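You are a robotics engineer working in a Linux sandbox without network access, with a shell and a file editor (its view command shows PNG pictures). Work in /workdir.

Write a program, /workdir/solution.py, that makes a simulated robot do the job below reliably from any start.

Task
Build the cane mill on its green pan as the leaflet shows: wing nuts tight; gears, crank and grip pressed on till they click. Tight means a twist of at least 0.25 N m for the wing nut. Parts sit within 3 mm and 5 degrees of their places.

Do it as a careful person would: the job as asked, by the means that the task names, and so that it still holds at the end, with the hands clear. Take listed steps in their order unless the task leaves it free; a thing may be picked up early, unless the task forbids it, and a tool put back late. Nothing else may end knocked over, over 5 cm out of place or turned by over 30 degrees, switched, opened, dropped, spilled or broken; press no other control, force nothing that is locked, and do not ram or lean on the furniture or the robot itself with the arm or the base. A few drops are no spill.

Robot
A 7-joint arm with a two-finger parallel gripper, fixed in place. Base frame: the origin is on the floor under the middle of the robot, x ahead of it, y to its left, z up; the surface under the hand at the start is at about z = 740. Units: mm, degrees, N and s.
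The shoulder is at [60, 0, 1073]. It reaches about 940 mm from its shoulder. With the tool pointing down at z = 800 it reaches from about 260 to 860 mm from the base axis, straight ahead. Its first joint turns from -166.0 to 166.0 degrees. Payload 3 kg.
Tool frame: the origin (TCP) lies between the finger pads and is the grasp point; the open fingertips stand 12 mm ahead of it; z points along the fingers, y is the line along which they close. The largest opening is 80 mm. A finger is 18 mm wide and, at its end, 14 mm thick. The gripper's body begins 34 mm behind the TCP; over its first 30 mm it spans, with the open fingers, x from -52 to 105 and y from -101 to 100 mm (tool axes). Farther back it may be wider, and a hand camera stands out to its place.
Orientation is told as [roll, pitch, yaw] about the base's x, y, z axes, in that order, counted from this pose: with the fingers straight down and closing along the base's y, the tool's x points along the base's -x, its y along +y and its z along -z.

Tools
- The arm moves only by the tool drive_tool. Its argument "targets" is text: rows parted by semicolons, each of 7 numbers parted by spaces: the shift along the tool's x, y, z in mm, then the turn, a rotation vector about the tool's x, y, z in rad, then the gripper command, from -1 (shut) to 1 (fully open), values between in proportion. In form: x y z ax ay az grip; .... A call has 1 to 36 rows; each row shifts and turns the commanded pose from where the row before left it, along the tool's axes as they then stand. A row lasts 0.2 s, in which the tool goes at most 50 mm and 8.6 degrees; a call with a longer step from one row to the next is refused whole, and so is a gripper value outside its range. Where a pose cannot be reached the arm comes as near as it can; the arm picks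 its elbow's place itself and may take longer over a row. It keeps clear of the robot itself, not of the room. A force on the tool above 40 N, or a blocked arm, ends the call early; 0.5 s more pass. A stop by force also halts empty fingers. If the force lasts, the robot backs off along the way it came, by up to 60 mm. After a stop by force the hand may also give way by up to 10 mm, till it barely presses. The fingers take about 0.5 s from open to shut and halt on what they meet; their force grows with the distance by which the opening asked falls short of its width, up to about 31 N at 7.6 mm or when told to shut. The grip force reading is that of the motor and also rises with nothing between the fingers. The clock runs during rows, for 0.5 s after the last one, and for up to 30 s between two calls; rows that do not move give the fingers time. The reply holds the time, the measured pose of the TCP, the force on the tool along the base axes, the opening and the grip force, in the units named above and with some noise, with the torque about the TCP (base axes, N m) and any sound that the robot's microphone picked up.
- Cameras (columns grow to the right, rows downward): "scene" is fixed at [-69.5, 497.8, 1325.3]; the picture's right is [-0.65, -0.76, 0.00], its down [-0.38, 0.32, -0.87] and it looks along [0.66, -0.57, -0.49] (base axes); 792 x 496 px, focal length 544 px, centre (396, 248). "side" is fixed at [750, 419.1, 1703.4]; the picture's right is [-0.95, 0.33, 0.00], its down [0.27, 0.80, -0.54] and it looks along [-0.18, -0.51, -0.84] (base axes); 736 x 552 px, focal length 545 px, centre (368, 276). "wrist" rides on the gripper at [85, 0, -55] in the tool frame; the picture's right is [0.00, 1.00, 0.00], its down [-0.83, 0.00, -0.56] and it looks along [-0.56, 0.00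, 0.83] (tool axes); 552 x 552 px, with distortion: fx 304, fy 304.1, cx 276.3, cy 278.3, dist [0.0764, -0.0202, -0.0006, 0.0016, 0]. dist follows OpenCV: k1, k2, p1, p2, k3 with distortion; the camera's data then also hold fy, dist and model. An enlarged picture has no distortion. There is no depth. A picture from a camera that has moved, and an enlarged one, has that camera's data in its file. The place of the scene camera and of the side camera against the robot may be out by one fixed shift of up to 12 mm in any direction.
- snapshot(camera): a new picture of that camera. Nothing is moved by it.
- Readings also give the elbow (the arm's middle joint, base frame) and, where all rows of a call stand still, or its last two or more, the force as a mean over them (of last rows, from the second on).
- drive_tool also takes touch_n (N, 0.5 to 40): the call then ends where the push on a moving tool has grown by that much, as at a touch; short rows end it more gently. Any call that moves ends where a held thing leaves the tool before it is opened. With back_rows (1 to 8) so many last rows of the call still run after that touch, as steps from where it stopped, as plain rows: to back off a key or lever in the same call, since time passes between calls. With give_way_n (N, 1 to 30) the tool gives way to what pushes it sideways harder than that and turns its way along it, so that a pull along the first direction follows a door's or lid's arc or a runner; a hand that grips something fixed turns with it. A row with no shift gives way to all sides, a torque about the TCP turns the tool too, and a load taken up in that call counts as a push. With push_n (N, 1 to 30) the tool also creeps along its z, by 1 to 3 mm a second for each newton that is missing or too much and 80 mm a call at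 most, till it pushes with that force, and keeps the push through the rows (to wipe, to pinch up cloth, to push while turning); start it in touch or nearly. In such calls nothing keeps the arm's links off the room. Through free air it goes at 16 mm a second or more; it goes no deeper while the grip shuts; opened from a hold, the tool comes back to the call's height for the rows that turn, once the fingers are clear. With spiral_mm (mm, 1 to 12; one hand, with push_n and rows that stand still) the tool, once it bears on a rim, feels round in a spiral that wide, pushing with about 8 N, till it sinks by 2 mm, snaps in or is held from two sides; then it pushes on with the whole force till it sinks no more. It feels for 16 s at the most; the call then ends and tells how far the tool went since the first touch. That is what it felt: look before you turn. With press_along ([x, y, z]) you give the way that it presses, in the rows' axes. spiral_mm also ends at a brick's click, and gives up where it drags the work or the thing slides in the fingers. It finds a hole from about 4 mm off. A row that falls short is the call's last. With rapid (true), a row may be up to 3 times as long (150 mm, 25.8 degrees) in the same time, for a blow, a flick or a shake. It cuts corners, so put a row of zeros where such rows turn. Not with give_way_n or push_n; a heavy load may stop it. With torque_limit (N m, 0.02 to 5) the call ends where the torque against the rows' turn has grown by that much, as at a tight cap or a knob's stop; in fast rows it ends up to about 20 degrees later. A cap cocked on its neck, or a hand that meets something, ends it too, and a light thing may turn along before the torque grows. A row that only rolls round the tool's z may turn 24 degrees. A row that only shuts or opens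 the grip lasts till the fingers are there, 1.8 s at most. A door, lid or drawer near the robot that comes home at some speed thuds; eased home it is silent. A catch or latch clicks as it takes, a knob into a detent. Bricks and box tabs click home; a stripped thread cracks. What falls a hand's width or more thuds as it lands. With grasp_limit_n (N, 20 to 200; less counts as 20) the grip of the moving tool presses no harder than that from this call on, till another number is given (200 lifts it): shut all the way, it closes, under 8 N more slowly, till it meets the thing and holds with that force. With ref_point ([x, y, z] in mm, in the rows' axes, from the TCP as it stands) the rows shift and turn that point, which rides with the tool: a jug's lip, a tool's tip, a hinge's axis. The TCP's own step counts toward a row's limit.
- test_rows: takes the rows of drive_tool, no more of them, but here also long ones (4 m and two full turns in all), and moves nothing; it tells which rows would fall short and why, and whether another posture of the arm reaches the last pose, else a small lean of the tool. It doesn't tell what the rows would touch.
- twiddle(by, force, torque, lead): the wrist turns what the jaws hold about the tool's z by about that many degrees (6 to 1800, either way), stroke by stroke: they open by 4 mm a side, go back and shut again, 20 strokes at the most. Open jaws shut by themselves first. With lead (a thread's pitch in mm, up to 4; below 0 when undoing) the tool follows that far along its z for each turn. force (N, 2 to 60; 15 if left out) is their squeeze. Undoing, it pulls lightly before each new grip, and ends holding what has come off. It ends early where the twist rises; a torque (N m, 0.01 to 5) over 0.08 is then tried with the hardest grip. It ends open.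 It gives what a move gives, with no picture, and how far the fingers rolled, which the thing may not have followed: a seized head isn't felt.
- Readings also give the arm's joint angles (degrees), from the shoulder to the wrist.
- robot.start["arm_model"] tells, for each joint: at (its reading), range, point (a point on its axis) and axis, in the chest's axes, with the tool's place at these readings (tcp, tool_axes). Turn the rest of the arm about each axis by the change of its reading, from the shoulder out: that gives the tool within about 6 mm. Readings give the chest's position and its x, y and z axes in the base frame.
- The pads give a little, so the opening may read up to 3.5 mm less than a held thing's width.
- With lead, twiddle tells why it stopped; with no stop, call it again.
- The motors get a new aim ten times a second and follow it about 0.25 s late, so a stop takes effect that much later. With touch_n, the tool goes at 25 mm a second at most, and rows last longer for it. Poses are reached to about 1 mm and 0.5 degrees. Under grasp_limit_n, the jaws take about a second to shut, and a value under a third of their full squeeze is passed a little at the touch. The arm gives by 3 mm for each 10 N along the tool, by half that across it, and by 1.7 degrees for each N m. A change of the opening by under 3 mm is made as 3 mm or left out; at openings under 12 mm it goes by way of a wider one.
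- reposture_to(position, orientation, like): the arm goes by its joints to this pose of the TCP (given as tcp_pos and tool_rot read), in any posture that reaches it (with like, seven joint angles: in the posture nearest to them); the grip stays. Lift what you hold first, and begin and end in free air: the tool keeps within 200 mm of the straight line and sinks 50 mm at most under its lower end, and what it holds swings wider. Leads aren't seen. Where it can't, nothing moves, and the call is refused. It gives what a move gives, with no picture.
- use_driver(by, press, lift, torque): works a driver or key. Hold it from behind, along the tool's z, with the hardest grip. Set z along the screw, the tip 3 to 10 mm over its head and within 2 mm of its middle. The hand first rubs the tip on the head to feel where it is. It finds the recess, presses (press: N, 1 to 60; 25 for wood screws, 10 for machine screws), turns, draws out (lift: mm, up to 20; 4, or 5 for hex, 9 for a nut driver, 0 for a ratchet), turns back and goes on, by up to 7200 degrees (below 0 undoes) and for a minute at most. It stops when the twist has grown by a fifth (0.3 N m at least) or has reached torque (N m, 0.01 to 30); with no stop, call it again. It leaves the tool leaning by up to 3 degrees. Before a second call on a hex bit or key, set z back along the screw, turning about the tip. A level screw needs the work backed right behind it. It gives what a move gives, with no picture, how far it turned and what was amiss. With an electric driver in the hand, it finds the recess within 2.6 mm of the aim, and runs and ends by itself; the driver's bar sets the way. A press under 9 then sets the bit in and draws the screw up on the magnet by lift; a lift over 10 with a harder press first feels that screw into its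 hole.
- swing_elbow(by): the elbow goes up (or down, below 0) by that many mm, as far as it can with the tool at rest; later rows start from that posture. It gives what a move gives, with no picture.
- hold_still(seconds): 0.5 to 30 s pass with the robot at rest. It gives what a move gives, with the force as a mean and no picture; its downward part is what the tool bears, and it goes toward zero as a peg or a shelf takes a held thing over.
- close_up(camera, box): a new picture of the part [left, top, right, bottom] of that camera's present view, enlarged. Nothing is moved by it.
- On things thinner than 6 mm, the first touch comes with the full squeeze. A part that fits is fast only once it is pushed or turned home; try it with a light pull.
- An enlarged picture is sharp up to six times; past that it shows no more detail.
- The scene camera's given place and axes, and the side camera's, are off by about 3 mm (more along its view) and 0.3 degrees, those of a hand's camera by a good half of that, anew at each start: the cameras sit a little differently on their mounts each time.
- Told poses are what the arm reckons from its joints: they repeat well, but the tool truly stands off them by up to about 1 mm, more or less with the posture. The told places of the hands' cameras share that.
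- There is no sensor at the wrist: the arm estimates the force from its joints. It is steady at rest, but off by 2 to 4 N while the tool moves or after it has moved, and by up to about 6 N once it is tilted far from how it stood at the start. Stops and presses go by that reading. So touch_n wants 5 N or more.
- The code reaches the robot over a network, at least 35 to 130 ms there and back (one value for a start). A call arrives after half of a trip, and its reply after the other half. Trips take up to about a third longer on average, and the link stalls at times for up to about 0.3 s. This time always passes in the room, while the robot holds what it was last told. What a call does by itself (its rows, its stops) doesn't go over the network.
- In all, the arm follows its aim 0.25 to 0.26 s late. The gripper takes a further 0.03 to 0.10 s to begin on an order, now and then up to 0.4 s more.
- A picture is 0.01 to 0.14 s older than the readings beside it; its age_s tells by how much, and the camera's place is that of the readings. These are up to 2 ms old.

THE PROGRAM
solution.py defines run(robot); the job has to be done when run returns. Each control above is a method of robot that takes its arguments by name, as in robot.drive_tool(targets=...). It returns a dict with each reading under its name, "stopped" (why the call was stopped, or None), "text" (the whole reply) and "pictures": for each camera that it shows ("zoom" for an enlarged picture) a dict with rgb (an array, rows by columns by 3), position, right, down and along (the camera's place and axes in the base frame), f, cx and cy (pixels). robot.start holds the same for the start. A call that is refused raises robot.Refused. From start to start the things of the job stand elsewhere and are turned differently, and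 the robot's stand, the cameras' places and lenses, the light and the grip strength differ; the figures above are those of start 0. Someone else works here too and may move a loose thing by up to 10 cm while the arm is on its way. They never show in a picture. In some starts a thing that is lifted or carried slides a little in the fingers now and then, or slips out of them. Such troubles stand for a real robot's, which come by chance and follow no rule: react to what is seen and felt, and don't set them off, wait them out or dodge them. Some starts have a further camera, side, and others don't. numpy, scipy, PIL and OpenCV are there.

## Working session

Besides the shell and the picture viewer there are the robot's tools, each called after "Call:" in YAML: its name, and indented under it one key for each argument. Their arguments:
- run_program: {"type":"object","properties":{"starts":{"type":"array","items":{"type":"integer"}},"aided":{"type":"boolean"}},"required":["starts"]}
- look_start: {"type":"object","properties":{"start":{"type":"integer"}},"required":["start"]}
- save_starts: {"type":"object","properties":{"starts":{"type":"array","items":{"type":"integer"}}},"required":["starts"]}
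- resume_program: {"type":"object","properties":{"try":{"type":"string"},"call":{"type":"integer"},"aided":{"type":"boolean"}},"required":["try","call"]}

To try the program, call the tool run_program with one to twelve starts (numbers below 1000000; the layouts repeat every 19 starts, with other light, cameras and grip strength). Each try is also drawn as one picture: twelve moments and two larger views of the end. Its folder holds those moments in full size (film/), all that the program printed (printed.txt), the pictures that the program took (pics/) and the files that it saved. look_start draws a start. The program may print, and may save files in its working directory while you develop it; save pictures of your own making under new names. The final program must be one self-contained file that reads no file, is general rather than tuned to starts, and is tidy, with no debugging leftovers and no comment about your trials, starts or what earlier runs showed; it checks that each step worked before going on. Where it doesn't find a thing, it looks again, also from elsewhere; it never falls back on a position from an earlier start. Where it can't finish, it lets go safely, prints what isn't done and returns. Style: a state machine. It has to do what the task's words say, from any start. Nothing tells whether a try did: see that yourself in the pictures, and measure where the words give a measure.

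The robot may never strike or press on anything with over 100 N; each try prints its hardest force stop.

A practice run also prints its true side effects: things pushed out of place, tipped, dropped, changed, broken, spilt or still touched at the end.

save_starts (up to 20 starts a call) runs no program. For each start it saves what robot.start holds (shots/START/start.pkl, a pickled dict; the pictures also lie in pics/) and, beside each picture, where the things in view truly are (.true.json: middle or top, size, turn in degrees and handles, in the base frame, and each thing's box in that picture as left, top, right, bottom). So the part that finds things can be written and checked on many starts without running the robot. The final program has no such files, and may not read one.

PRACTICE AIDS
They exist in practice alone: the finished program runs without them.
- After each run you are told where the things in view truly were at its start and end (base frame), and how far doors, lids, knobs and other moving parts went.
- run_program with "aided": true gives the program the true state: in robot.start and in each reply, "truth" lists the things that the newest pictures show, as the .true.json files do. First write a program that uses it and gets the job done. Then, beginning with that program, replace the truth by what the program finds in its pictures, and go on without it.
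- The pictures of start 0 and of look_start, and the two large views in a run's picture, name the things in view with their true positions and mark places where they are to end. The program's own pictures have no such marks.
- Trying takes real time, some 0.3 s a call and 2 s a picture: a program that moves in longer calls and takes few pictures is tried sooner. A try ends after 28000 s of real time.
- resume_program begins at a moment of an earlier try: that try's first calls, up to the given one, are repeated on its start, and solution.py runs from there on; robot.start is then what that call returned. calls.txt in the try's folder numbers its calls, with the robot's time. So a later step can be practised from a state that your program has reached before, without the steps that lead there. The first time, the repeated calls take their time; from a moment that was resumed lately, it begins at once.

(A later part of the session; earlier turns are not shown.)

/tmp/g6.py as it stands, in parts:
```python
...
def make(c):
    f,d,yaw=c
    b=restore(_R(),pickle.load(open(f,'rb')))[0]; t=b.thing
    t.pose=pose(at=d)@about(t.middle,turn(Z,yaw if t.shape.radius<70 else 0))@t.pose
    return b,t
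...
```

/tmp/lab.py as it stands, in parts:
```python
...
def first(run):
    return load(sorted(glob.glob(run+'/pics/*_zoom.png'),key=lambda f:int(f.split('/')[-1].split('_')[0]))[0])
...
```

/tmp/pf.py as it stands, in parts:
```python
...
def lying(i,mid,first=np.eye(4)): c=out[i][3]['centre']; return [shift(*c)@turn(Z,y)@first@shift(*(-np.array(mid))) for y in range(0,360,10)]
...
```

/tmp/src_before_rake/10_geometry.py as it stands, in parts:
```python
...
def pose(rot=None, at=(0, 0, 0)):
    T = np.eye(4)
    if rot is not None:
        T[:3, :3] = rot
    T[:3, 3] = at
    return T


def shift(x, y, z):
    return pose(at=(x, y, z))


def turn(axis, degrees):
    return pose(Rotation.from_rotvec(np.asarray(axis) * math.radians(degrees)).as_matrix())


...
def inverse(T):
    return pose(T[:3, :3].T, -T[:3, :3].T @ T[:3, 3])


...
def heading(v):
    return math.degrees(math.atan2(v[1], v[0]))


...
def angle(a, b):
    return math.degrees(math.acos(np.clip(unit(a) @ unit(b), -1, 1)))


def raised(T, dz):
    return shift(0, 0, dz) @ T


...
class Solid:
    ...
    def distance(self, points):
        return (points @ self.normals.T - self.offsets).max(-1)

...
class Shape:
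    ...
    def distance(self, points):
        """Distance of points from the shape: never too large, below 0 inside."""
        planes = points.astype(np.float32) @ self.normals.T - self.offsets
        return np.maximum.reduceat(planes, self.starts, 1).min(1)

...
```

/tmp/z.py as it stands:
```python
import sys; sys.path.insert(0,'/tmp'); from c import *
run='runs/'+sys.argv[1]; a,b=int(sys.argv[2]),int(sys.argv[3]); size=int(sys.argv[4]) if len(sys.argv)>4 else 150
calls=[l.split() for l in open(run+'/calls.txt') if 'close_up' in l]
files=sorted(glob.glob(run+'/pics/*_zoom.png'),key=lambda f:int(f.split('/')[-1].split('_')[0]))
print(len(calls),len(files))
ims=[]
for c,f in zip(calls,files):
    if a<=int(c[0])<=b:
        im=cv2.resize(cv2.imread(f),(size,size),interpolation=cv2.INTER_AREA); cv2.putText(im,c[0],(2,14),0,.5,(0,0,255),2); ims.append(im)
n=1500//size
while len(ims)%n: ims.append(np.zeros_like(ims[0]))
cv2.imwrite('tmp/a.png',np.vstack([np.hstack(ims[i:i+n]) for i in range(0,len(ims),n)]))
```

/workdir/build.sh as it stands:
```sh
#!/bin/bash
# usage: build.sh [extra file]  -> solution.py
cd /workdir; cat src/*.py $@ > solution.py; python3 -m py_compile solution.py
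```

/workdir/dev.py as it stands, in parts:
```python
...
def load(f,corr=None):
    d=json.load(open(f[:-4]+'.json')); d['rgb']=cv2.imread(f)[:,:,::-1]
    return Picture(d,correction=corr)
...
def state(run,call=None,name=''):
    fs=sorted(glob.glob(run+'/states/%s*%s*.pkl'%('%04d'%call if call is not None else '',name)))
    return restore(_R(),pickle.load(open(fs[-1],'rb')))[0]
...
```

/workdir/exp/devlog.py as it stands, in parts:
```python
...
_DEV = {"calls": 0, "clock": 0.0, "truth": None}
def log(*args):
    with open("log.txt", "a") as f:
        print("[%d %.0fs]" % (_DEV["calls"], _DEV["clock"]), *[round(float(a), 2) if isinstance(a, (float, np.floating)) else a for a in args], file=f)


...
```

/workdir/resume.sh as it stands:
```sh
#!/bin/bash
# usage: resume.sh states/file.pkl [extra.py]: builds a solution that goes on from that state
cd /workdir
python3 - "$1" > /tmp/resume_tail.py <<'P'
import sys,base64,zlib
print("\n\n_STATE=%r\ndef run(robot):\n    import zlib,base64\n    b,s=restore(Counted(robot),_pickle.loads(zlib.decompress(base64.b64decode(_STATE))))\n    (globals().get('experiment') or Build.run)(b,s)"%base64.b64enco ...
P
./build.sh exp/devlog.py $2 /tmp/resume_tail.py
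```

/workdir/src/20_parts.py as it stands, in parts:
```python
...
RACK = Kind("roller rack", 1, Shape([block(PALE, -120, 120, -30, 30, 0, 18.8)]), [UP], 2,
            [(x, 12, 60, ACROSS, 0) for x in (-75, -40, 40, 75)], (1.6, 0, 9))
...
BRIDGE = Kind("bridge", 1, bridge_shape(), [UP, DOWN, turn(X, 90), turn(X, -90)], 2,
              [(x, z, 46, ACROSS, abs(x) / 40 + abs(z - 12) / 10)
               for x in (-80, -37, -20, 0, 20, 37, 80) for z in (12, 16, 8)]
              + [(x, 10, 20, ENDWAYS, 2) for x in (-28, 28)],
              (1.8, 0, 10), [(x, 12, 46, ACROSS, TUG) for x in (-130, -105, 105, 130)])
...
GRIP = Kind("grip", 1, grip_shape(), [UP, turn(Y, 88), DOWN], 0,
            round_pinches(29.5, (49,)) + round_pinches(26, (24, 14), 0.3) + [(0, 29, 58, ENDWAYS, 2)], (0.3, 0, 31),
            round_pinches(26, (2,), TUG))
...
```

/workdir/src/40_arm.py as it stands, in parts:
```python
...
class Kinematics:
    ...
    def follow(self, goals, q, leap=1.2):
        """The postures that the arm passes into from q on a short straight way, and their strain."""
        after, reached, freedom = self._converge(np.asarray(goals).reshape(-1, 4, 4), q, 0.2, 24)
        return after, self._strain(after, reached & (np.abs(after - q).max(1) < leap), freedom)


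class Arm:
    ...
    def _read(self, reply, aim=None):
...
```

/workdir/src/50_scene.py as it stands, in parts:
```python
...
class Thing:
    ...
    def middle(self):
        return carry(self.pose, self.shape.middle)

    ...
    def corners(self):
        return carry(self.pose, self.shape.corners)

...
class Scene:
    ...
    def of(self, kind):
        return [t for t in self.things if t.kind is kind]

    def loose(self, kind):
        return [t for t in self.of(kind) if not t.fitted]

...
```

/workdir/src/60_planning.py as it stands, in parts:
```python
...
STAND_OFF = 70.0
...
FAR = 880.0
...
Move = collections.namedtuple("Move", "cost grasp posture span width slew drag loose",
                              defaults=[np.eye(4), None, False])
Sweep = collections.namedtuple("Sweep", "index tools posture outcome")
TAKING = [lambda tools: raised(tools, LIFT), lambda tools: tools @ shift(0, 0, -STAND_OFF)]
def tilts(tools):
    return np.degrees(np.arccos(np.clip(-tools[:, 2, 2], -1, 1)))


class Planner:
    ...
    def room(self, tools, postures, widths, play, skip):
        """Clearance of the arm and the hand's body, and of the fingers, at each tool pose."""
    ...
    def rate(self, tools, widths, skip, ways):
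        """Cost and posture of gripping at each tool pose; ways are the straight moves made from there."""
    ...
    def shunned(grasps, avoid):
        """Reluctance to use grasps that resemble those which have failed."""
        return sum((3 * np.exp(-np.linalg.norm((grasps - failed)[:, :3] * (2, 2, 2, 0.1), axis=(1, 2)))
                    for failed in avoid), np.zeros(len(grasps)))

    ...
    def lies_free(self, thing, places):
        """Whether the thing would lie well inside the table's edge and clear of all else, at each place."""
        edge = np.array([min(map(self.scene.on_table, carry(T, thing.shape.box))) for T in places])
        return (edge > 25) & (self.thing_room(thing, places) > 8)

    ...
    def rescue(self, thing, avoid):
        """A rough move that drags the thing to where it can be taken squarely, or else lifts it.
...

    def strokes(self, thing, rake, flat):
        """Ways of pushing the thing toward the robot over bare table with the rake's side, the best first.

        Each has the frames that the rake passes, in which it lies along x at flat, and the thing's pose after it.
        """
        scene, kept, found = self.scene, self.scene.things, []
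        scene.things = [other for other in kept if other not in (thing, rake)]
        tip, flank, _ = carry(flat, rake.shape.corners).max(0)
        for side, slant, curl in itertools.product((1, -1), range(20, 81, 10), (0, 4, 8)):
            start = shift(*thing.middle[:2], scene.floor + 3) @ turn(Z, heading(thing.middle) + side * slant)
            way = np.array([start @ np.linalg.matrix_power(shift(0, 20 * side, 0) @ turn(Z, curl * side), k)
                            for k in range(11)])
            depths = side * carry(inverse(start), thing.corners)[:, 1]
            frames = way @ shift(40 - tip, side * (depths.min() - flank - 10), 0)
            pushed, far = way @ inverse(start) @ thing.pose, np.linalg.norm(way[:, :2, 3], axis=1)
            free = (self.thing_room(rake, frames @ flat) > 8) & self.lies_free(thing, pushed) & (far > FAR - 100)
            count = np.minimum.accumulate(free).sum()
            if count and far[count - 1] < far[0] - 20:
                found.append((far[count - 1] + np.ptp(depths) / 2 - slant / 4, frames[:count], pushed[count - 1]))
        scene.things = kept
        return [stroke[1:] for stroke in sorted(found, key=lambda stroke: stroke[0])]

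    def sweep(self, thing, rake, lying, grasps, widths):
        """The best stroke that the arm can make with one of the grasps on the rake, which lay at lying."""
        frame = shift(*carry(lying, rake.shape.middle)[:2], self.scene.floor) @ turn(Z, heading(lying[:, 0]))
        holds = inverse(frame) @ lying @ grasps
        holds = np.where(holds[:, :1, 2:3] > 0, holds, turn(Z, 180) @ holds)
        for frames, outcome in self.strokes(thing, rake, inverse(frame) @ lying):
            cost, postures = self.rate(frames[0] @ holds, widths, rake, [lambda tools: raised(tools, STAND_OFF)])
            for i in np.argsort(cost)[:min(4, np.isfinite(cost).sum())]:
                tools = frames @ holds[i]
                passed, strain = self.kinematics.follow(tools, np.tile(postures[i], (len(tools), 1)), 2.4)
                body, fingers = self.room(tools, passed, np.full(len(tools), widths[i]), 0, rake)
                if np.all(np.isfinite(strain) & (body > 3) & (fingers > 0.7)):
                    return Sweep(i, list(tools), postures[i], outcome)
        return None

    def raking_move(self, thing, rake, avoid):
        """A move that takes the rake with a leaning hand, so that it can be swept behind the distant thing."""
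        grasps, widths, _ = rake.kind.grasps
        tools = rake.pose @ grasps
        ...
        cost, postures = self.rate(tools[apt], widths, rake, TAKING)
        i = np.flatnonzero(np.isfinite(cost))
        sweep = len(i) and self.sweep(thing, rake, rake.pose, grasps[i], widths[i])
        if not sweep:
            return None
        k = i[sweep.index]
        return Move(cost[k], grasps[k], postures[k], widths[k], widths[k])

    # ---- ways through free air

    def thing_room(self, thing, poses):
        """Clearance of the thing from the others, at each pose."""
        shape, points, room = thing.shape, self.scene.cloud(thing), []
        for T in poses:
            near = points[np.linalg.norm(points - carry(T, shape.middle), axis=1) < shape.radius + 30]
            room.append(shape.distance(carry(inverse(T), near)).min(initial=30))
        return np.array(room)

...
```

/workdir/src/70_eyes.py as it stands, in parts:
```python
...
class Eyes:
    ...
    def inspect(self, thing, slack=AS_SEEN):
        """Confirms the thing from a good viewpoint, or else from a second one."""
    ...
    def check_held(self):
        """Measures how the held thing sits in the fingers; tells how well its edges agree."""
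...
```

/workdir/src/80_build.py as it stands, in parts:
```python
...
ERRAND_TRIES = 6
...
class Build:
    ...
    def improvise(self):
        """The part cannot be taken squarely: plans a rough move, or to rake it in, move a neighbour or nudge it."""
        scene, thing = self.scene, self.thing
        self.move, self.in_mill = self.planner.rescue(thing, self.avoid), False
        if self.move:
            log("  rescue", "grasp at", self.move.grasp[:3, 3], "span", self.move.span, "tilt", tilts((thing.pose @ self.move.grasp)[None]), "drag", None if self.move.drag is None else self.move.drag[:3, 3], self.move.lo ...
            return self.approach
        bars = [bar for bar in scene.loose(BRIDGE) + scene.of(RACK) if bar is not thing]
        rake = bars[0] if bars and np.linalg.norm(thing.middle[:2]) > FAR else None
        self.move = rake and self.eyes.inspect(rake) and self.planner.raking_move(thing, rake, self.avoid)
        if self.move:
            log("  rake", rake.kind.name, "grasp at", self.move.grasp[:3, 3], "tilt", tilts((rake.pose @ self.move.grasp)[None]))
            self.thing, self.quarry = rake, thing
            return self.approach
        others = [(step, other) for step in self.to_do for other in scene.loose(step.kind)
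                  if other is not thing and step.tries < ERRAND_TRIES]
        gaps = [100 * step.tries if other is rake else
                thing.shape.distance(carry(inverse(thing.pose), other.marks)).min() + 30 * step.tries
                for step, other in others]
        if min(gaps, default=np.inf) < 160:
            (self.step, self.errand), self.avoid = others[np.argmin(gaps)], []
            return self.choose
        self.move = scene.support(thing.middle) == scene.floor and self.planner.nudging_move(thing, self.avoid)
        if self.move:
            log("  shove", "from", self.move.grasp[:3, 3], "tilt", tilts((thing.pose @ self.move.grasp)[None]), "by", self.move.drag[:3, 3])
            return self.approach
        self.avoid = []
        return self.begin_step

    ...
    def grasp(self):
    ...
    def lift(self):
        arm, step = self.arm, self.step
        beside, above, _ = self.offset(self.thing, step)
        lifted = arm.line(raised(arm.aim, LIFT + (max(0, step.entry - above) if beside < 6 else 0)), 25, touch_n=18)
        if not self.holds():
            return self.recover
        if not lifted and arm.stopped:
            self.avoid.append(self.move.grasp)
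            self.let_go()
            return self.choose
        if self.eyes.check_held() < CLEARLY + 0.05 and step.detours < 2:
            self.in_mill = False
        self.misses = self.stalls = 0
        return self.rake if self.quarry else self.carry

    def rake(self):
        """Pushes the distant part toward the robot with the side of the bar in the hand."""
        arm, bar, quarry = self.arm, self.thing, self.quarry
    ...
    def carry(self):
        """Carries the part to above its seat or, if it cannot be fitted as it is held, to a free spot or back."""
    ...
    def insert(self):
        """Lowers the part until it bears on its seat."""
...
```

```bash
cd /workdir && cp -r src tmp/src_v3 && python3 - <<'EOF'
p='src/60_planning.py'
s=open(p).read()
a=s[s.index('    def strokes(self'):s.index('    # ---- ways through free air')]
b='''    def strokes(self, thing, rake, flat):
        """Ways of pushing the thing toward the robot over bare table with the rake's side, the best first.

        Each has the frames that the rake passes, in which it lies along x at flat, and the thing's pose after it.
        """
        scene, kept, found = self.scene, self.scene.things, []
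        scene.things = [other for other in kept if other not in (thing, rake)]
        tip, flank, _ = carry(flat, rake.shape.corners).max(0)
        low = thing.corners[thing.corners[:, 2] < scene.floor + 25]
        for side, slant, curl in itertools.product((1, -1), range(0, 81, 10), (0, 4, 8)):
            start = shift(*thing.middle[:2], scene.floor + 3) @ turn(Z, heading(thing.middle) + side * slant)
            way = np.array([start @ np.linalg.matrix_power(shift(0, 20 * side, 0) @ turn(Z, curl * side), k)
                            for k in range(11)])
            depths = side * carry(inverse(start), low)[:, 1]
            pushed, far = way @ inverse(start) @ thing.pose, np.linalg.norm(way[:, :2, 3], axis=1)
            free = self.lies_free(thing, pushed) & (far > FAR - 100)
            for overlap in (40, 15):
                frames = way @ shift(overlap - tip, side * (depths.min() - flank - 10), 0)
                count = np.minimum.accumulate(free & (self.thing_room(rake, frames @ flat) > 8)).sum()
                if count and far[count - 1] < far[0] - 20:
                    cost = far[count - 1] + np.ptp(depths) / 2 - slant / 4 - 2 * overlap
                    found.append((cost, frames[:count], pushed[count - 1]))
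        scene.things = kept
        return [stroke[1:] for stroke in sorted(found, key=lambda stroke: stroke[0])]

    def sweep(self, thing, rake, lying, grasps, widths):
        """The best stroke that the arm can make with one of the grasps on the rake, which lay at lying."""
        frame = shift(*carry(lying, rake.shape.middle)[:2], self.scene.floor) @ turn(Z, heading(lying[:, 0]))
        holds = inverse(frame) @ lying @ grasps
        holds = np.where(holds[:, :1, 3:] < 0, holds, turn(Z, 180) @ holds)
        for frames, outcome in self.strokes(thing, rake, inverse(frame) @ lying):
            cost, postures = self.rate(frames[0] @ holds, widths, rake, [lambda tools: raised(tools, STAND_OFF)])
            for i in np.argsort(cost)[:min(4, np.isfinite(cost).sum())]:
                tools = frames @ holds[i]
                passed, strain = self.kinematics.follow(tools, np.tile(postures[i], (len(tools), 1)), 2.4)
                body, fingers = self.room(tools, passed, np.full(len(tools), widths[i]), 0, rake)
                if np.all(np.isfinite(strain) & (body > 3) & (fingers > 0.7)):
                    return Sweep(i, list(tools), postures[i], outcome)
        return None

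    def raking_move(self, thing, rake, avoid):
        """A move that takes the rake near one end, so that the other can be swept behind the distant thing."""
        grasps, widths, _ = rake.kind.grasps
        tools = rake.pose @ grasps
        apt = ((tilts(tools) < 60) & (np.abs(tools[:, 2, 1]) < 0.1) & (self.shunned(grasps, avoid) < 1)
               & (np.abs(grasps[:, 0, 3]) > 30) & (grasps[:, 0, 2] * grasps[:, 0, 3] < 1))
        grasps, widths = grasps[apt], widths[apt]
        cost, postures = self.rate(tools[apt], widths, rake, TAKING)
        i = np.flatnonzero(np.isfinite(cost))
        sweep = len(i) and self.sweep(thing, rake, rake.pose, grasps[i], widths[i])
        if not sweep:
            return None
        k = i[sweep.index]
        return Move(cost[k], grasps[k], postures[k], widths[k], widths[k])

'''
open(p,'w').write(s.replace(a,b))
EOF
(python3 /tmp/g6.py 0 > tmp/r0.txt & python3 /tmp/g6.py 1 > tmp/r1.txt; wait); cat tmp/r0.txt tmp/r1.txt
```

```text
0 060_start230/ drive roller 946 [True, False] 12s
2 053_start204/ grip 1032 [True, False] 5s
4 053_start201/ side roller 1042 [False, False] 6s
6 053_start188/ side roller 1020 [True, True] 6s
8 053_start185/ bridge 969 [False] 4s
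10 053_start183/ brass gear 1018 [True] 3s
12 053_start173/ drive roller 938 [True, False] 4s
14 048_start140/ strainer 1003 [True, True] 4s
16 048_start139/ bridge 976 [False] 3s
18 048_start135/ drive roller 946 [True, False] 3s
20 048_start131/ side roller 1020 [True, True] 7s
22 048_start129/ side roller 965 [True, True] 6s
24 046_start126/ side roller 1040 [True, True] 6s
26 046_start123/ side roller 966 [True, True] 6s
28 046_start122/ side roller 955 [False, True] 6s
30 046_start120/ strainer 990 [True, True] 7s
32 046_start117/ crank 961 [True] 2s
34 046_start115/ side roller 969 [True, True] 8s
36 045_start182/ bridge 1015 [False] 2s
38 045_start144/ bridge 1026 [False] 3s
40 045_start125/ bridge 1029 [False] 2s
42 045_start106/ bridge 1015 [False] 2s
44 044_start112/ side roller 1022 [True, True] 6s
46 044_start109/ grip 1028 [False] 3s
ok 16 of 24
1 060_start223/ grip 1024 [True, False] 14s
3 053_start201/ bridge 1027 [False] 2s
5 053_start199/ side roller 981 [True, True] 6s
7 053_start185/ grip 1032 [True, False] 5s
9 053_start183/ side roller 1042 [False, True] 7s
11 053_start180/ side roller 982 [True, True] 6s
13 052_start166/ grip 1024 [True, False] 4s
15 048_start139/ strainer 984 [True, False] 5s
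17 048_start136/ crank 954 [True] 2s
19 048_start134/ side roller 976 [True, True] 6s
21 048_start130/ drive roller 946 [False, True] 6s
23 048_start128/ grip 1022 [True] 4s
25 046_start126/ brass gear 1011 [True] 3s
27 046_start122/ drive roller 942 [True, True] 6s
29 046_start121/ strainer 1002 [True, True] 5s
31 046_start117/ side roller 1007 [True, False] 3s
33 046_start116/ drive roller 946 [True, False] 4s
35 046_start114/ bridge 939 [False] 3s
37 045_start182/ side roller 1047 [False, False] 6s
39 045_start144/ side roller 1041 [False, False] 6s
41 045_start125/ side roller 1047 [False, False] 6s
43 045_start106/ side roller 1038 [False, False] 7s
45 044_start110/ side roller 967 [True, True] 3s
47 044_start107/ side roller 1042 [False, True] 5s
ok 18 of 24
```

```bash
cd /workdir && python3 - <<'EOF'
p='src/60_planning.py'
s=open(p).read()
for a,b in [("        low = thing.corners[thing.corners[:, 2] < scene.floor + 25]\n",""),
("            depths = side * carry(inverse(start), low)[:, 1]\n","            along, depths, _ = (carry(inverse(start), thing.corners) * (1, side, 1)).T\n"),
("""            for overlap in (40, 15):
                frames = way @ shift(overlap - tip, side * (depths.min() - flank - 10), 0)
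""","""            for overlap in (40, 15, along[depths.argmin()] + 25)[:2 + (along[depths.argmin()] < -25)]:
                frames = way @ shift(overlap - tip, side * (depths.min() - flank - 10), 0)
""")]:
    assert s.count(a)==1,a
    s=s.replace(a,b)
open(p,'w').write(s)
EOF
cat > /tmp/g7.py <<'EOF'
from g6 import *
C=pickle.load(open('tmp/rakecases.pkl','rb'))
for i in [4,8,16,36,38,40,42,46,3,35,37,39,41,43][int(sys.argv[1])::2]:
    b,t=make(C[i]); sc=b.scene; pl=b.planner
    bars=[r for r in sc.loose(BRIDGE)+sc.of(RACK) if r is not t]
    def anyhold(r):
        g,w,_=r.kind.grasps; T=r.pose@g
        apt=(tilts(T)<60)&(np.abs(T[:,2,1])<.1)&(np.abs(g[:,0,3])>30)&(g[:,0,2]*g[:,0,3]<1)
        s=pl.sweep(t,r,r.pose,g[apt],w[apt]); return s and round(tilts(T[apt])[s.index])
    res=[bool(pl.raking_move(t,r,[])) for r in bars]; anyh=[anyhold(r) for r in bars]
    resc=bool(pl.rescue(t,[]))
    sc.things=[x for x in sc.things if x.fitted or x is t or x in bars]
    print(i,t.kind.name,t.middle,round(np.linalg.norm(t.middle[:2])),'lean',round(angle(t.pose[:3,2],Z)),'plan',res,'rescue',resc,'any hold',anyh,'cleared',[bool(pl.raking_move(t,r,[])) for r in bars],[anyhold(r) for r in bars],flush=True)
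EOF
(python3 /tmp/g7.py 0 > tmp/r0.txt & python3 /tmp/g7.py 1 > tmp/r1.txt; wait); cat tmp/r0.txt tmp/r1.txt
```

```text
4 side roller [992.81 314.91 810.35] 1042 lean 0 plan [False, False] rescue False any hold [None, 22] cleared [False, True] [None, 45]
16 bridge [ 897.36 -384.46  750.2 ] 976 lean 0 plan [False] rescue True any hold [None] cleared [False] [37]
38 bridge [ 920.99 -453.24  750.65] 1026 lean 0 plan [False] rescue False any hold [None] cleared [False] [None]
42 bridge [ 923.25 -421.85  751.21] 1015 lean 0 plan [False] rescue False any hold [None] cleared [False] [None]
3 bridge [ 900.96 -492.35  750.28] 1027 lean 0 plan [False] rescue False any hold [None] cleared [False] [None]
37 side roller [983.65 358.65 810.95] 1047 lean 0 plan [False, False] rescue False any hold [None, None] cleared [False, True] [None, 37]
41 side roller [986.44 351.83 812.06] 1047 lean 0 plan [False, False] rescue False any hold [None, None] cleared [False, False] [None, 37]
8 bridge [ 788.43 -563.57  750.92] 969 lean 0 plan [False] rescue False any hold [38] cleared [False] [38]
36 bridge [ 923.86 -420.5   750.58] 1015 lean 0 plan [False] rescue False any hold [None] cleared [False] [None]
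40 bridge [ 913.9  -473.    751.87] 1029 lean 0 plan [False] rescue False any hold [None] cleared [False] [None]
46 grip [ 921.99 -454.42  753.84] 1028 lean 88 plan [False] rescue False any hold [45] cleared [False] [45]
35 bridge [ 763.54 -545.86  749.81] 939 lean 0 plan [True] rescue True any hold [0] cleared [True] [38]
39 side roller [992.49 315.65 810.41] 1041 lean 0 plan [False, False] rescue False any hold [None, 23] cleared [False, True] [None, 45]
43 side roller [992.45 305.7  811.64] 1038 lean 0 plan [False, False] rescue False any hold [None, None] cleared [False, True] [None, 45]
```

```bash
cd /workdir && python3 - <<'EOF'
def edit(p,pairs):
    s=open(p).read()
    for a,b in pairs:
        assert s.count(a)==1,a
        s=s.replace(a,b)
    open(p,'w').write(s)
edit('src/60_planning.py',[
("""            for overlap in (40, 15, along[depths.argmin()] + 25)[:2 + (along[depths.argmin()] < -25)]:
""","""            for overlap in (40, 15):
"""),
("            along, depths, _ = (carry(inverse(start), thing.corners) * (1, side, 1)).T\n","            depths = side * carry(inverse(start), thing.corners)[:, 1]\n")])
s=open('src/80_build.py').read()
a=s[s.index("        bars = [bar for bar"):s.index("        if min(gaps, default")]
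edit('src/80_build.py',[(a,'''        far = np.linalg.norm(thing.middle[:2]) > FAR
        rakes = [bar for bar in scene.loose(BRIDGE) + scene.of(RACK) if far and bar is not thing]
        for rake in rakes:
            self.move = self.eyes.inspect(rake) and self.planner.raking_move(thing, rake, self.avoid)
            if self.move:
                log("  rake", rake.kind.name, "grasp at", self.move.grasp[:3, 3], "tilt", tilts((rake.pose @ self.move.grasp)[None]))
                self.thing, self.quarry = rake, thing
                return self.approach
        others = [(step, other) for step in self.to_do for other in scene.loose(step.kind)
                  if other is not thing and step.tries < ERRAND_TRIES]
        gaps = [100 * step.tries if other in rakes else
                thing.shape.distance(carry(inverse(thing.pose), other.marks)).min() / (1 + far) + 30 * step.tries
                for step, other in others]
''')])
EOF
cat > /tmp/x223.py <<'EOF'


def experiment(b, s):
    b.arm._read(b.arm.robot.start)
    b.arm.asked = b.arm.opening
    if _DEV["calls"] > 600:
        g = b.scene.loose(GRIP)[0]
        g.pose = np.array(GRIP_POSE)
    b.run(s)
EOF
python3 -c "
import pickle;print('GRIP_POSE =',pickle.load(open('tmp/g223.pkl','rb'))[0].round(5).tolist())" >> /tmp/x223.py
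sed -n 738,756p runs/059_start223/calls.txt | tr '\n' ';'; ls runs/060_start223/states | grep "^069"; ./resume.sh runs/060_start223/states/0693_choose.pkl /tmp/x223.py; python3 /tmp/z.py 059_start223 700 762
```

```text
738 1179.1 s drive_tool;739 1180.3 s drive_tool;740 1181.7 s drive_tool;741 1182.8 s drive_tool;742 1182.9 s close_up;743 1185.6 s drive_tool;744 1185.6 s close_up;745 1189.5 s drive_tool;746 1190.5 s reposture_to;747 1190.6 s close_up;748 1190.7 s close_up;749 1197.0 s drive_tool;750 1201.6 s drive_tool;751 1202.4 s drive_tool;752 1202.4 s close_up;753 1235.0 s drive_tool;754 1236.1 s reposture_to;755 1236.2 s close_up;756 1239.3 s drive_tool;0690_check.pkl
0691_begin_step.pkl
0691_locate_seat.pkl
0693_choose.pkl
0697_approach.pkl
0697_improvise.pkl
253 253
```

View /workdir/tmp/a.png

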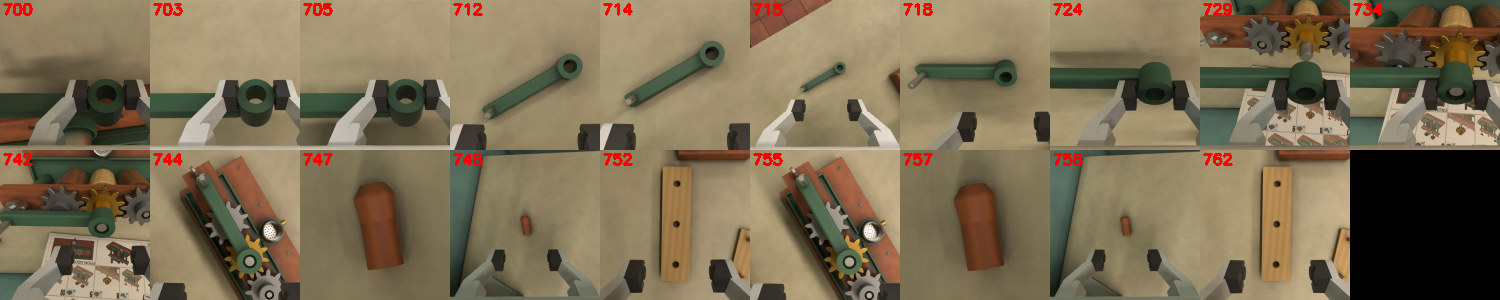

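```bash
cd /workdir && cat > /tmp/g8.py <<'EOF'
import sys; sys.path.insert(0,'/tmp'); from c import *
b=state('runs/060_start223',693,'choose')
sc,pl=b.scene,b.planner
g=sc.of(GRIP)[0]; rake=sc.of(RACK)[0]
g.pose=pickle.load(open('tmp/g223.pkl','rb'))[0]
print(pl.raking_move(g,rake,[]))
grasps, widths, _ = rake.kind.grasps
tools = rake.pose @ grasps
apt = ((tilts(tools) < 60) & (np.abs(tools[:, 2, 1]) < 0.1) & (np.abs(grasps[:, 0, 3]) > 30) & (grasps[:, 0, 2] * grasps[:, 0, 3] < 1))
cost,_=pl.rate(tools[apt],widths[apt],rake,TAKING)
for G,T,c,w in zip(grasps[apt],tools[apt],cost,widths[apt]):
    if abs(G[0,3])>60:
        s=pl.sweep(g,rake,rake.pose,G[None],np.r_[w]); print(G[:3,3],tilts(T[None]),T[2,0].round(1),c,s and s.outcome[:3,3])
EOF
python3 /tmp/g8.py;  ./resume.sh runs/060_start223/states/0046_choose.pkl /tmp/x223.py
```

```text
None
[-75.   0.  15.] [0.23] 0.0 0.5645904509331656 None
[-77.12   0.    14.12] [44.89] -0.7 inf None
[-76.83   0.    14.38] [37.39] -0.6 inf None
[-76.5   0.   14.6] [29.89] -0.5 inf [ 826.96 -305.04  752.85]
[-76.15   0.    14.77] [22.39] -0.4 inf [ 867.54 -320.92  752.85]
[-75.78   0.    14.9 ] [14.89] -0.3 inf [ 894.98 -307.74  752.85]
[-75.39   0.    14.97] [7.4] -0.1 inf [ 867.54 -320.92  752.85]
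[-75.   0.  15.] [0.23] -0.0 0.5322638896726828 None
[-75.39   0.    14.97] [7.4] 0.1 1.1481777745092485 None
[-75.78   0.    14.9 ] [14.89] 0.3 inf None
[-76.15   0.    14.77] [22.39] 0.4 inf None
[-76.5   0.   14.6] [29.89] 0.5 inf None
[-76.83   0.    14.38] [37.39] 0.6 inf [ 826.96 -305.04  752.85]
[-77.12   0.    14.12] [44.89] 0.7 inf [ 826.96 -305.04  752.85]
[75.  0. 15.] [0.23] 0.0 0.3508589468408266 None
[75.39  0.   14.97] [7.61] 0.1 0.4592716574605953 None
[75.78  0.   14.9 ] [15.11] 0.3 0.5455286863775846 None
[76.15  0.   14.77] [22.61] 0.4 0.6404605346419918 None
[76.5  0.  14.6] [30.11] 0.5 inf None
[76.83  0.   14.38] [37.61] 0.6 inf [ 826.96 -305.04  752.85]
[77.12  0.   14.12] [45.11] 0.7 inf [ 826.96 -305.04  752.85]
[75.  0. 15.] [0.23] -0.0 inf None
[77.12 -0.   14.12] [45.11] -0.7 inf None
[76.83 -0.   14.38] [37.61] -0.6 inf None
[76.5 -0.  14.6] [30.11] -0.5 inf [ 826.96 -305.04  752.85]
[76.15 -0.   14.77] [22.61] -0.4 inf [ 867.54 -320.92  752.85]
[75.78 -0.   14.9 ] [15.11] -0.3 inf [ 894.98 -307.74  752.85]
[75.39 -0.   14.97] [7.61] -0.1 inf [ 894.98 -307.74  752.85]
```

Call:
resume_program:
  try: "059_start223"
  call: 60
  aided: true

```text
start 223: the program ran to its end; ended at 1544 s after 906 calls; force stops 0; side effects: none; picture: runs/061_start223/film.png
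truly, at the start (base frame, mm): side roller middle [718.0, 429.0, 767.0], turned 175.0 degrees; side roller middle [848.0, 217.0, 810.0], turned 19.0 degrees; drive roller middle [562.0, 126.0, 767.0], turned 82.0 degrees; spacer sleeve middle [554.0, 323.0, 796.0], turned -104.0 degrees; spacer sleeve middle [535.0, 245.0, 796.0], turned -104.0 degrees; mill bridge middle [704.0, -519.0, 750.0], turned -92.0 degrees; juice strainer middle [743.0, -54.0, 756.0], turned -6.0 degrees; wing nut middle [486.0, 16.0, 751.0], turned -79.0 degrees; wing nut middle [472.0, 125.0, 751.0], turned -77.0 degrees; brass gear middle [396.0, -362.0, 754.0], turned -25.0 degrees; steel gear middle [780.0, -136.0, 752.0], turned 99.0 degrees; steel gear middle [566.0, -504.0, 752.0], turned 110.0 degrees; mill crank middle [461.0, -103.0, 752.0], turned -98.0 degrees; crank grip middle [828.0, -439.0, 754.0], turned 89.0 degrees
truly, at the end (base frame, mm): side roller middle [632.0, -44.0, 852.0], turned -161.0 degrees; side roller middle [632.0, -156.0, 852.0], turned 139.0 degrees; drive roller middle [632.0, -101.0, 865.0], turned 22.0 degrees; spacer sleeve middle [632.0, -225.0, 828.0], turned 89.0 degrees; spacer sleeve middle [632.0, 25.0, 828.0], turned 82.0 degrees; mill bridge middle [632.0, -100.0, 886.0], turned 90.0 degrees; juice strainer middle [561.0, -101.0, 786.0], turned -2.0 degrees; wing nut middle [632.0, 25.0, 907.0], turned -44.0 degrees; wing nut middle [632.0, -225.0, 907.0], turned -41.0 degrees; brass gear middle [633.0, -101.0, 911.0], turned 40.0 degrees; steel gear middle [633.0, -156.0, 910.0], turned 9.0 degrees; steel gear middle [633.0, -44.0, 910.0], turned 42.0 degrees; mill crank middle [632.0, -155.0, 947.0], turned -90.0 degrees; crank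 grip middle [633.0, -212.0, 966.0], turned 24.0 degrees
Looking again for: grip
Looking again for: grip
Looking again for: grip
Looking again for: grip
Done.
```

```bash
cd /workdir; head -150 runs/061_start223/log.txt | cut -c1-170 | grep -v "recognise\|held\|swung"
```

```text
[46 0s] STATE choose grip
[48 109s]   confirm grip 0.0 0 [0. 0. 0.] 0.0
[50 114s]   confirm grip 0.05 0 [-2.7  0.8 -0. ] 0.29
[51 114s]   left grip [ 828.9 -439.8  754. ]
[52 114s] STATE search grip
[52 114s] missing []
[52 114s] STATE begin_step grip
[52 114s] STATE choose grip
[53 132s]   posture True [ -34.7   65.8    6.1   49.1  -36.2   31.8 -105.5] [ -29.2   65.2   -4.8   50.5  -22.8   29.4 -110.1] (np.float64(0.7083545667638023), 0.09999999
[55 133s]   confirm grip 0.91 0 [ 1.3 -0.9 -0. ] 0.54
[56 133s] STATE improvise grip
[58 140s]   confirm bridge 0.84 0 [0.1 0.4 0.3] 0.06
[58 140s]   rake bridge grasp at [80.4  0.  19. ] tilt [7.6]
[58 140s] STATE approach grip
[61 145s]   confirm bridge 0.84 0 [-0.3  0.2  0.4] 0.09
[61 145s] STATE grasp grip
[64 150s]   at grasp None [-0.1  0.1 -0.7] [1.2 0.3 1.5]
[65 151s]   width 45.8 46 35.3 [1.2 0.3 3.5]
[65 151s] STATE lift grip
[67 153s] STATE rake grip
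[68 158s]   posture True [ -34.9   59.2   14.4   64.9  -18.1   50.6 -156.5] [ -25.6   58.    -0.1   65.6   -2.1   48.9 -163.9] (np.float64(0.11444463731757867), 0.5337162
[71 167s]   raked None [ 0.8 -1.2 -1.9] 11 [ 720.9 -590.   752.3]
[73 168s] STATE carry grip
[74 170s]   posture True [ -24.8   58.5  -12.9   65.1    5.4   52.9 -122. ] [ -33.2   57.9    0.4   64.8   -8.5   53.4 -115.9] (np.float64(1.1236835628972046), 0.28274980
[76 172s]   carried True False tilt [8.4] 45.8 None
[76 172s] STATE set_down grip
[79 174s]   set down stopped in row 5:  8.41 [0.6 0.1 3.2]
[79 174s] STATE leave grip
[81 176s] STATE watch grip
[83 178s]   confirm bridge 0.37 0 [-5.6 -0.1  0. ] 1.66
[85 182s]   confirm bridge 0.28 0 [ 0.  -0.2  0.1] 1.72
[88 186s]   doubt 1 [ 702.1 -512.6  754.7]
[96 203s]   posture True [-30.5  44.8 -13.7  78.2  12.8  53.3 -17.1] [-40.7  43.9   0.   78.4   1.2  52.8 -11.4] (np.float64(0.7446017162322802), 0.3395312295146358)
[98 204s]   puzzled bridge 0.0 [ 718.5 -514.3  748.3] 73.78 3 [ 720.4 -511.9  721.5]
[99 213s]   posture True [-18.3 -23.3  15.7 130.    5.4  84.4  -5.6] [  0.1 -22.1   0.  129.8  -0.   84.3  -0.1] (np.float64(0.8613257358224086), 0.22018785236692454)
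[102 217s]   posture True [-23.  -20.7 -23.1 126.7  -8.   84.5   1.6] [-49.3 -18.8   0.  126.8  -1.1  83.9  -5.2] (np.float64(0.47876202178639704), 0.10946671130196992)
[106 228s]   posture True [ -0.1 -26.6  42.3 126.2  15.8  86.7  -9.7] [ 49.4 -18.8  -0.  126.8   1.1  83.9   5. ] (np.float64(1.1145252181209335), 0.3162222698129922)
[109 234s]   posture True [ 13.  -25.9 -32.3 128.9 -12.1  85.6   8.8] [-24.9 -21.2   0.  129.1  -0.6  84.2  -2.9] (np.float64(0.27332995964086026), 0.22536469287571842)
[113 242s]   posture True [ -0.2 -23.   21.9 128.9   7.8  84.9  -4.4] [ 25.  -21.2  -0.  129.1   0.6  84.2   2.7] (np.float64(0.9320356374426508), 0.10946671130196453)
[115 243s]   doubt 1 [ 706.2 -422.   754.7]
[116 249s]   posture True [-23.8  35.6 -26.7  75.5  51.9  70.5  87.4] [-44.7  32.9   3.4  76.9  34.4  63.3  94. ] (np.float64(0.528370611203962), 0.1414213472624341)
[126 262s]   puzzled bridge 0.38 [ 700.2 -466.   763.8] 179.93 3 [ 705.6 -472.3  743. ]
[126 262s]   doubt 1 [ 704.8 -541.   754.7]
[127 272s]   posture True [ -56.2   35.9   24.6   79.8  -40.9   40.4 -134.4] [ -35.8   33.3   -2.7   81.7  -19.3   34.7 -144.6] (np.float64(0.450960566507934), 0.26017326
[135 286s]   posture True [-29.3  44.9 -15.4  78.3  14.2  53.6 -17.5] [-40.7  43.8   0.   78.5   1.2  52.8 -11.3] (np.float64(0.7776916992432678), 0.5204968928770509)
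[137 287s]   puzzled bridge 0.0 [ 716.6 -511.4  743.8] 140.2 3 [ 720.3 -511.5  722. ]
[138 295s]   posture True [-56.7   0.3 -19.  108.5  -3.  100.9  -5.9] [-75.6   0.5  -0.1 108.4  -3.  101.   -5.6] (np.float64(0.8211764765454046), 0.1691609750344704)
[141 303s]   posture True [ 24.5   1.1  51.7 108.2   2.4 101.3   6.2] [ 75.8   0.5   0.1 108.4   2.9 101.    5.5] (np.float64(0.4243591681129427), 0.33300000688033327)
[147 317s]   posture True [  9.5  -5.7  28.3 114.7   3.6 100.2   1.4] [ 38.8  -4.8  -0.  114.6   1.8 100.1   3.5] (np.float64(0.794582837698343), 0.1692551768395426)
[150 321s]   posture True [ 10.7  -7.1 -10.3 117.   -0.7  99.9   0.8] [  0.1  -6.9   0.  117.   -0.   99.9  -0.1] (np.float64(0.756636673457851), 0.17883780093556326)
[152 322s]   doubt 1 [ 684.9 -389.6  754.7]
[153 328s]   posture True [-23.4  27.  -22.5  87.6  47.9  65.   86.8] [-43.4  25.2   2.8  88.8  36.4  59.4  91.8] (np.float64(0.7090021990954789), 0.22360677504512702)
[158 338s]   posture True [-8.4 22.5 31.8 93.9 15.  88.  50.2] [17.5 19.9  1.1 93.3 24.4 90.8 43.7] (np.float64(0.49939139860798093), 0.10000000000002027)
[161 342s]   posture True [ 36.6  -4.8  11.5 133.2  -5.2  50.6  81.6] [ 48.   -4.6   0.1 133.1  -6.3  50.7  82. ] (np.float64(0.6920632989275679), 0.3236022992441029)
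[164 346s]   posture True [ 45.5 -25.5 -15.4 154.   -9.1  46.2   7.2] [ 30.4 -24.6   0.  154.2  -0.   45.5   0.4] (np.float64(0.40345715107887736), 0.14142134726243094)
[167 350s]   posture True [12.  32.6 -7.9 76.  34.6 88.7 58.5] [ 4.7 32.1  2.4 76.7 29.7 86.5 60.9] (np.float64(0.3197511964669604), 0.28704813127480616)
[174 360s]   posture True [ -3.4   8.4 -23.2 100.6  33.5  89.   57.5] [-25.2   7.8   0.4 100.8  30.5  87.6  59.4] (np.float64(0.7486631736322277), 0.28704813127480605)
[176 362s]   stray 1 [ 563.4 -100.5  796.8]
[182 369s]   puzzled bridge 0.38 [ 568.2 -101.   771.4] 112.06 3 [ 561.1 -100.3  774.9]
[183 377s]   posture True [ -2.8  -0.7  10.9 116.5  -5.3  64.9 100.3] [  8.1  -0.6   0.  116.4  -5.5  65.  100.5] (np.float64(0.5715898492655715), 0.14745545881979666)
[187 381s]   watched False None 0.0 []
[187 381s] STATE begin_step grip
[187 381s] STATE choose grip
[189 388s]   confirm grip 0.15 0 [ 0.5 -0.6 -0.1] 0.28
[191 390s]   confirm grip 0.19 0 [-1.4  0.2 -0. ] 6.2
[199 413s]   posture True [-39.7  58.5  -9.1  65.2  10.7  34.5 -79.8] [-45.5  58.3  -0.2  65.2  -1.1  34.  -73.8] (np.float64(1.3164681789888992), 0.22360677504512805)
[202 418s]   posture True [-37.4  58.6 -11.4  63.8  31.7  42.4  26.4] [-46.4  57.6   2.9  65.2  15.4  39.2  33.3] (np.float64(0.6908344794292023), 0.14142134726244016)
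[204 419s]   scrutinising grip 0.11
[204 419s]   leaning 0.19 (np.float64(9.678040133826656), 32.4349425602859)
[204 419s]   scrutinised grip 0.19 (np.float64(9.678040133826656), 32.4349425602859)
[204 419s] STATE search grip
[207 426s]   doubt 1 [ 697.7 -449.   754.7]
[216 444s]   posture True [-50.8  46.7  11.9  78.9  -6.3  51.6 -39.2] [-42.3  46.    0.4  78.9   3.9  51.5 -44.3] (np.float64(1.009332757290112), 0.2828426406755663)
[218 445s]   puzzled bridge 0.23 [ 708.6 -504.3  755.2] 8.86 3 [ 710.5 -500.4  732.7]
[218 445s]   doubt 1 [ 697.2 -509.6  754.7]
[226 465s]   posture True [-27.1  42.4 -13.1  79.4   8.2  54.6  19.1] [-36.7  41.7  -0.2  79.3  -2.3  54.4  24.4] (np.float64(0.5199165882884502), 0.14142134726243122)
[228 466s]   puzzled bridge 0.29 [ 709.  -515.   754.9] 171.86 3 [ 714.7 -511.8  721.1]
[228 466s]   doubt 1 [ 696.7 -570.2  754.7]
[237 487s]   puzzled bridge 0.23 [ 708.8 -504.1  755.1] 9.15 3 [ 711.  -501.   732.1]
[237 487s] missing ['bridge']
[237 487s] STATE begin_step grip
[237 487s] STATE choose grip
[238 498s]   posture True [ -48.    62.6   12.2   62.3  -42.7   28.1 -132.2] [ -37.3   61.6   -4.6   64.   -19.8   23.8 -142.3] (np.float64(0.5973818610401569), 0.1662295
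[240 499s]   confirm grip 0.63 0 [-0.2 -0.3 -0.2] 0.14
[245 509s]   posture True [-38.1  57.6  -8.   67.    7.9  33.3 -75.8] [-43.3  57.3  -0.3  66.9  -2.7  33.3 -70.5] (np.float64(0.61254537416601), 0.2000000000000027)
[248 515s]   posture True [-35.7  57.4 -10.3  65.9  30.   40.5  29.1] [-44.1  56.7   2.8  67.   14.8  37.8  35.8] (np.float64(0.45004243765761703), 0.20000000000000107)
[250 516s]   scrutinising grip 0.5
[250 516s]   leaning 0.5 (np.float64(0.28665414475984524), 0.698271381129644)
[250 516s]   scrutinised grip 0.5 (np.float64(0.28665414475984524), 0.698271381129644)
[250 516s] STATE improvise grip
[250 516s]   rescue grasp at [-5.2 -0.4  0.3] span 27.63 tilt [40.8] drag [15.6 88.6  0. ] False
[250 516s] STATE approach grip
[253 528s]   confirm grip 0.59 0 [-0.1 -0.  -0.1] 0.37
[253 528s] STATE grasp grip
[257 534s]   at grasp stopped in row 5: the force on the tool changed by as much as was asked; the commanded pose now lies on the row's line, as far along as the tool got
[259 536s] STATE choose grip
[260 538s]   posture True [ -47.8   62.7   12.1   61.9  -42.5   28.6 -132.3] [ -37.3   61.6   -4.6   64.   -19.8   23.8 -142.4] (np.float64(0.9746061646136729), 0.2029023
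[262 539s]   confirm grip 0.28 0 [ 6.3  1.5 -0. ] 7.8
[264 541s]   confirm grip 0.45 0 [  5.7 -23.1   1.4] 11.88
[265 541s]   left grip [ 736.8 -616.   755.1]
[268 541s] STATE search grip
[268 541s] missing []
[268 541s] STATE begin_step grip
[268 541s] STATE choose grip
[270 551s]   confirm grip 0.91 0 [0.1 0.  0.1] 0.26
[271 551s] STATE improvise grip
[273 558s]   confirm bridge 0.84 0 [0.8 0.1 0.3] 0.2
[273 558s]   rake bridge grasp at [80.4 -0.  19. ] tilt [7.4]
[273 558s] STATE approach grip
[274 566s]   posture True [-13.8  64.3 -32.1  62.3  26.5  56.7  50.5] [-32.3  59.2  -1.   63.1  -6.8  54.1  64. ] (np.float64(0.7790769367960299), 0.34091810984027215)
[277 569s]   confirm bridge 0.88 0 [-0.4 -0.  -0. ] 0.13
[277 569s] STATE grasp grip
[280 574s]   at grasp None [ 0.   0.2 -0.5] [ 2.5 -0.5  3.5]
[281 575s]   width 45.8 46 34.8 [ 1.4 -0.2  4.1]
[281 575s] STATE lift grip
[283 577s] STATE rake grip
[287 589s]   raked None [ 0.3 -0.4  0.6] 11 [ 591.1 -587.7  752.1]
[289 591s] STATE carry grip
[291 593s]   carried True False tilt [7.7] 45.8 None
[291 593s] STATE set_down grip
```

```bash
cd /workdir && cat > /tmp/ed.py <<'EOF'
def edit(p,pairs):
    s=open(p).read()
    for a,b in pairs:
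        assert s.count(a)==1,a
        s=s.replace(a,b)
    open(p,'w').write(s)
EOF
python3 - <<'EOF'
import sys; sys.path.insert(0,'/tmp')
from ed import edit
edit('src/60_planning.py',[
('''    def strokes(self, thing, rake, flat):
        """Ways of pushing the thing toward the robot over bare table with the rake's side, the best first.

        Each has the frames that the rake passes, in which it lies along x at flat, and the thing's pose after it.
        """
''','''    def strokes(self, thing, rake, lying, flat):
        """Ways of pushing the thing toward the robot over bare table with the rake's side, the best first.

        Each has the frames that the rake passes, in which it lies along x at flat, and the thing's pose after it.
        The rack has to go back to where it was lying, so the thing is kept off that place.
        """
'''),
('''            free = self.lies_free(thing, pushed) & (far > FAR - 100)
''','''            off_home = rake.shape.distance(carry(inverse(lying), way[:, :3, 3])) > thing.shape.radius + 20
            free = self.lies_free(thing, pushed) & (far > FAR - 100) & (off_home | (rake.kind is not RACK))
'''),
("self.strokes(thing, rake, inverse(frame) @ lying)","self.strokes(thing, rake, lying, inverse(frame) @ lying)")])
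edit('src/80_build.py',[
('''        self.eyes.check_held()
        return self.carry

    def recover''','''        self.eyes.check_held()
        for step in self.to_do:
            if step.kind is bar.kind:
                self.step, self.errand, self.quarry = step, bar, None
        return self.carry

    def recover''')])
EOF
(python3 /tmp/g6.py 0 > tmp/r0.txt & python3 /tmp/g6.py 1 > tmp/r1.txt; wait); cat tmp/r0.txt tmp/r1.txt | awk '{printf "%s | ", $0} NR%2==0 {print ""}'
```

```text
0 060_start230/ drive roller 946 [True, False] 12s | 2 053_start204/ grip 1032 [True, False] 5s | 
4 053_start201/ side roller 1042 [False, False] 6s | 6 053_start188/ side roller 1020 [True, True] 6s | 
8 053_start185/ bridge 969 [False] 4s | 10 053_start183/ brass gear 1018 [True] 3s | 
12 053_start173/ drive roller 938 [True, False] 4s | 14 048_start140/ strainer 1003 [True, True] 5s | 
16 048_start139/ bridge 976 [False] 3s | 18 048_start135/ drive roller 946 [True, False] 4s | 
20 048_start131/ side roller 1020 [True, True] 8s | 22 048_start129/ side roller 965 [True, True] 5s | 
24 046_start126/ side roller 1040 [True, True] 7s | 26 046_start123/ side roller 966 [True, True] 5s | 
28 046_start122/ side roller 955 [False, True] 6s | 30 046_start120/ strainer 990 [True, True] 7s | 
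32 046_start117/ crank 961 [True] 2s | 34 046_start115/ side roller 969 [True, True] 7s | 
36 045_start182/ bridge 1015 [False] 2s | 38 045_start144/ bridge 1026 [False] 3s | 
40 045_start125/ bridge 1029 [False] 3s | 42 045_start106/ bridge 1015 [False] 2s | 
44 044_start112/ side roller 1022 [True, True] 6s | 46 044_start109/ grip 1028 [False] 3s | 
ok 16 of 24 | 1 060_start223/ grip 1024 [True, False] 15s | 
3 053_start201/ bridge 1027 [False] 3s | 5 053_start199/ side roller 981 [True, True] 6s | 
7 053_start185/ grip 1032 [True, False] 5s | 9 053_start183/ side roller 1042 [False, True] 7s | 
11 053_start180/ side roller 982 [True, True] 6s | 13 052_start166/ grip 1024 [True, False] 5s | 
15 048_start139/ strainer 984 [True, False] 6s | 17 048_start136/ crank 954 [True] 2s | 
19 048_start134/ side roller 976 [True, True] 5s | 21 048_start130/ drive roller 946 [False, True] 5s | 
23 048_start128/ grip 1022 [True] 4s | 25 046_start126/ brass gear 1011 [True] 3s | 
27 046_start122/ drive roller 942 [True, True] 6s | 29 046_start121/ strainer 1002 [True, True] 5s | 
31 046_start117/ side roller 1007 [True, False] 3s | 33 046_start116/ drive roller 946 [True, False] 4s | 
35 046_start114/ bridge 939 [False] 3s | 37 045_start182/ side roller 1047 [False, False] 6s | 
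39 045_start144/ side roller 1041 [False, False] 6s | 41 045_start125/ side roller 1047 [False, False] 6s | 
43 045_start106/ side roller 1038 [False, False] 6s | 45 044_start110/ side roller 967 [True, True] 3s | 
47 044_start107/ side roller 1042 [False, True] 6s | ok 18 of 24 | 
```

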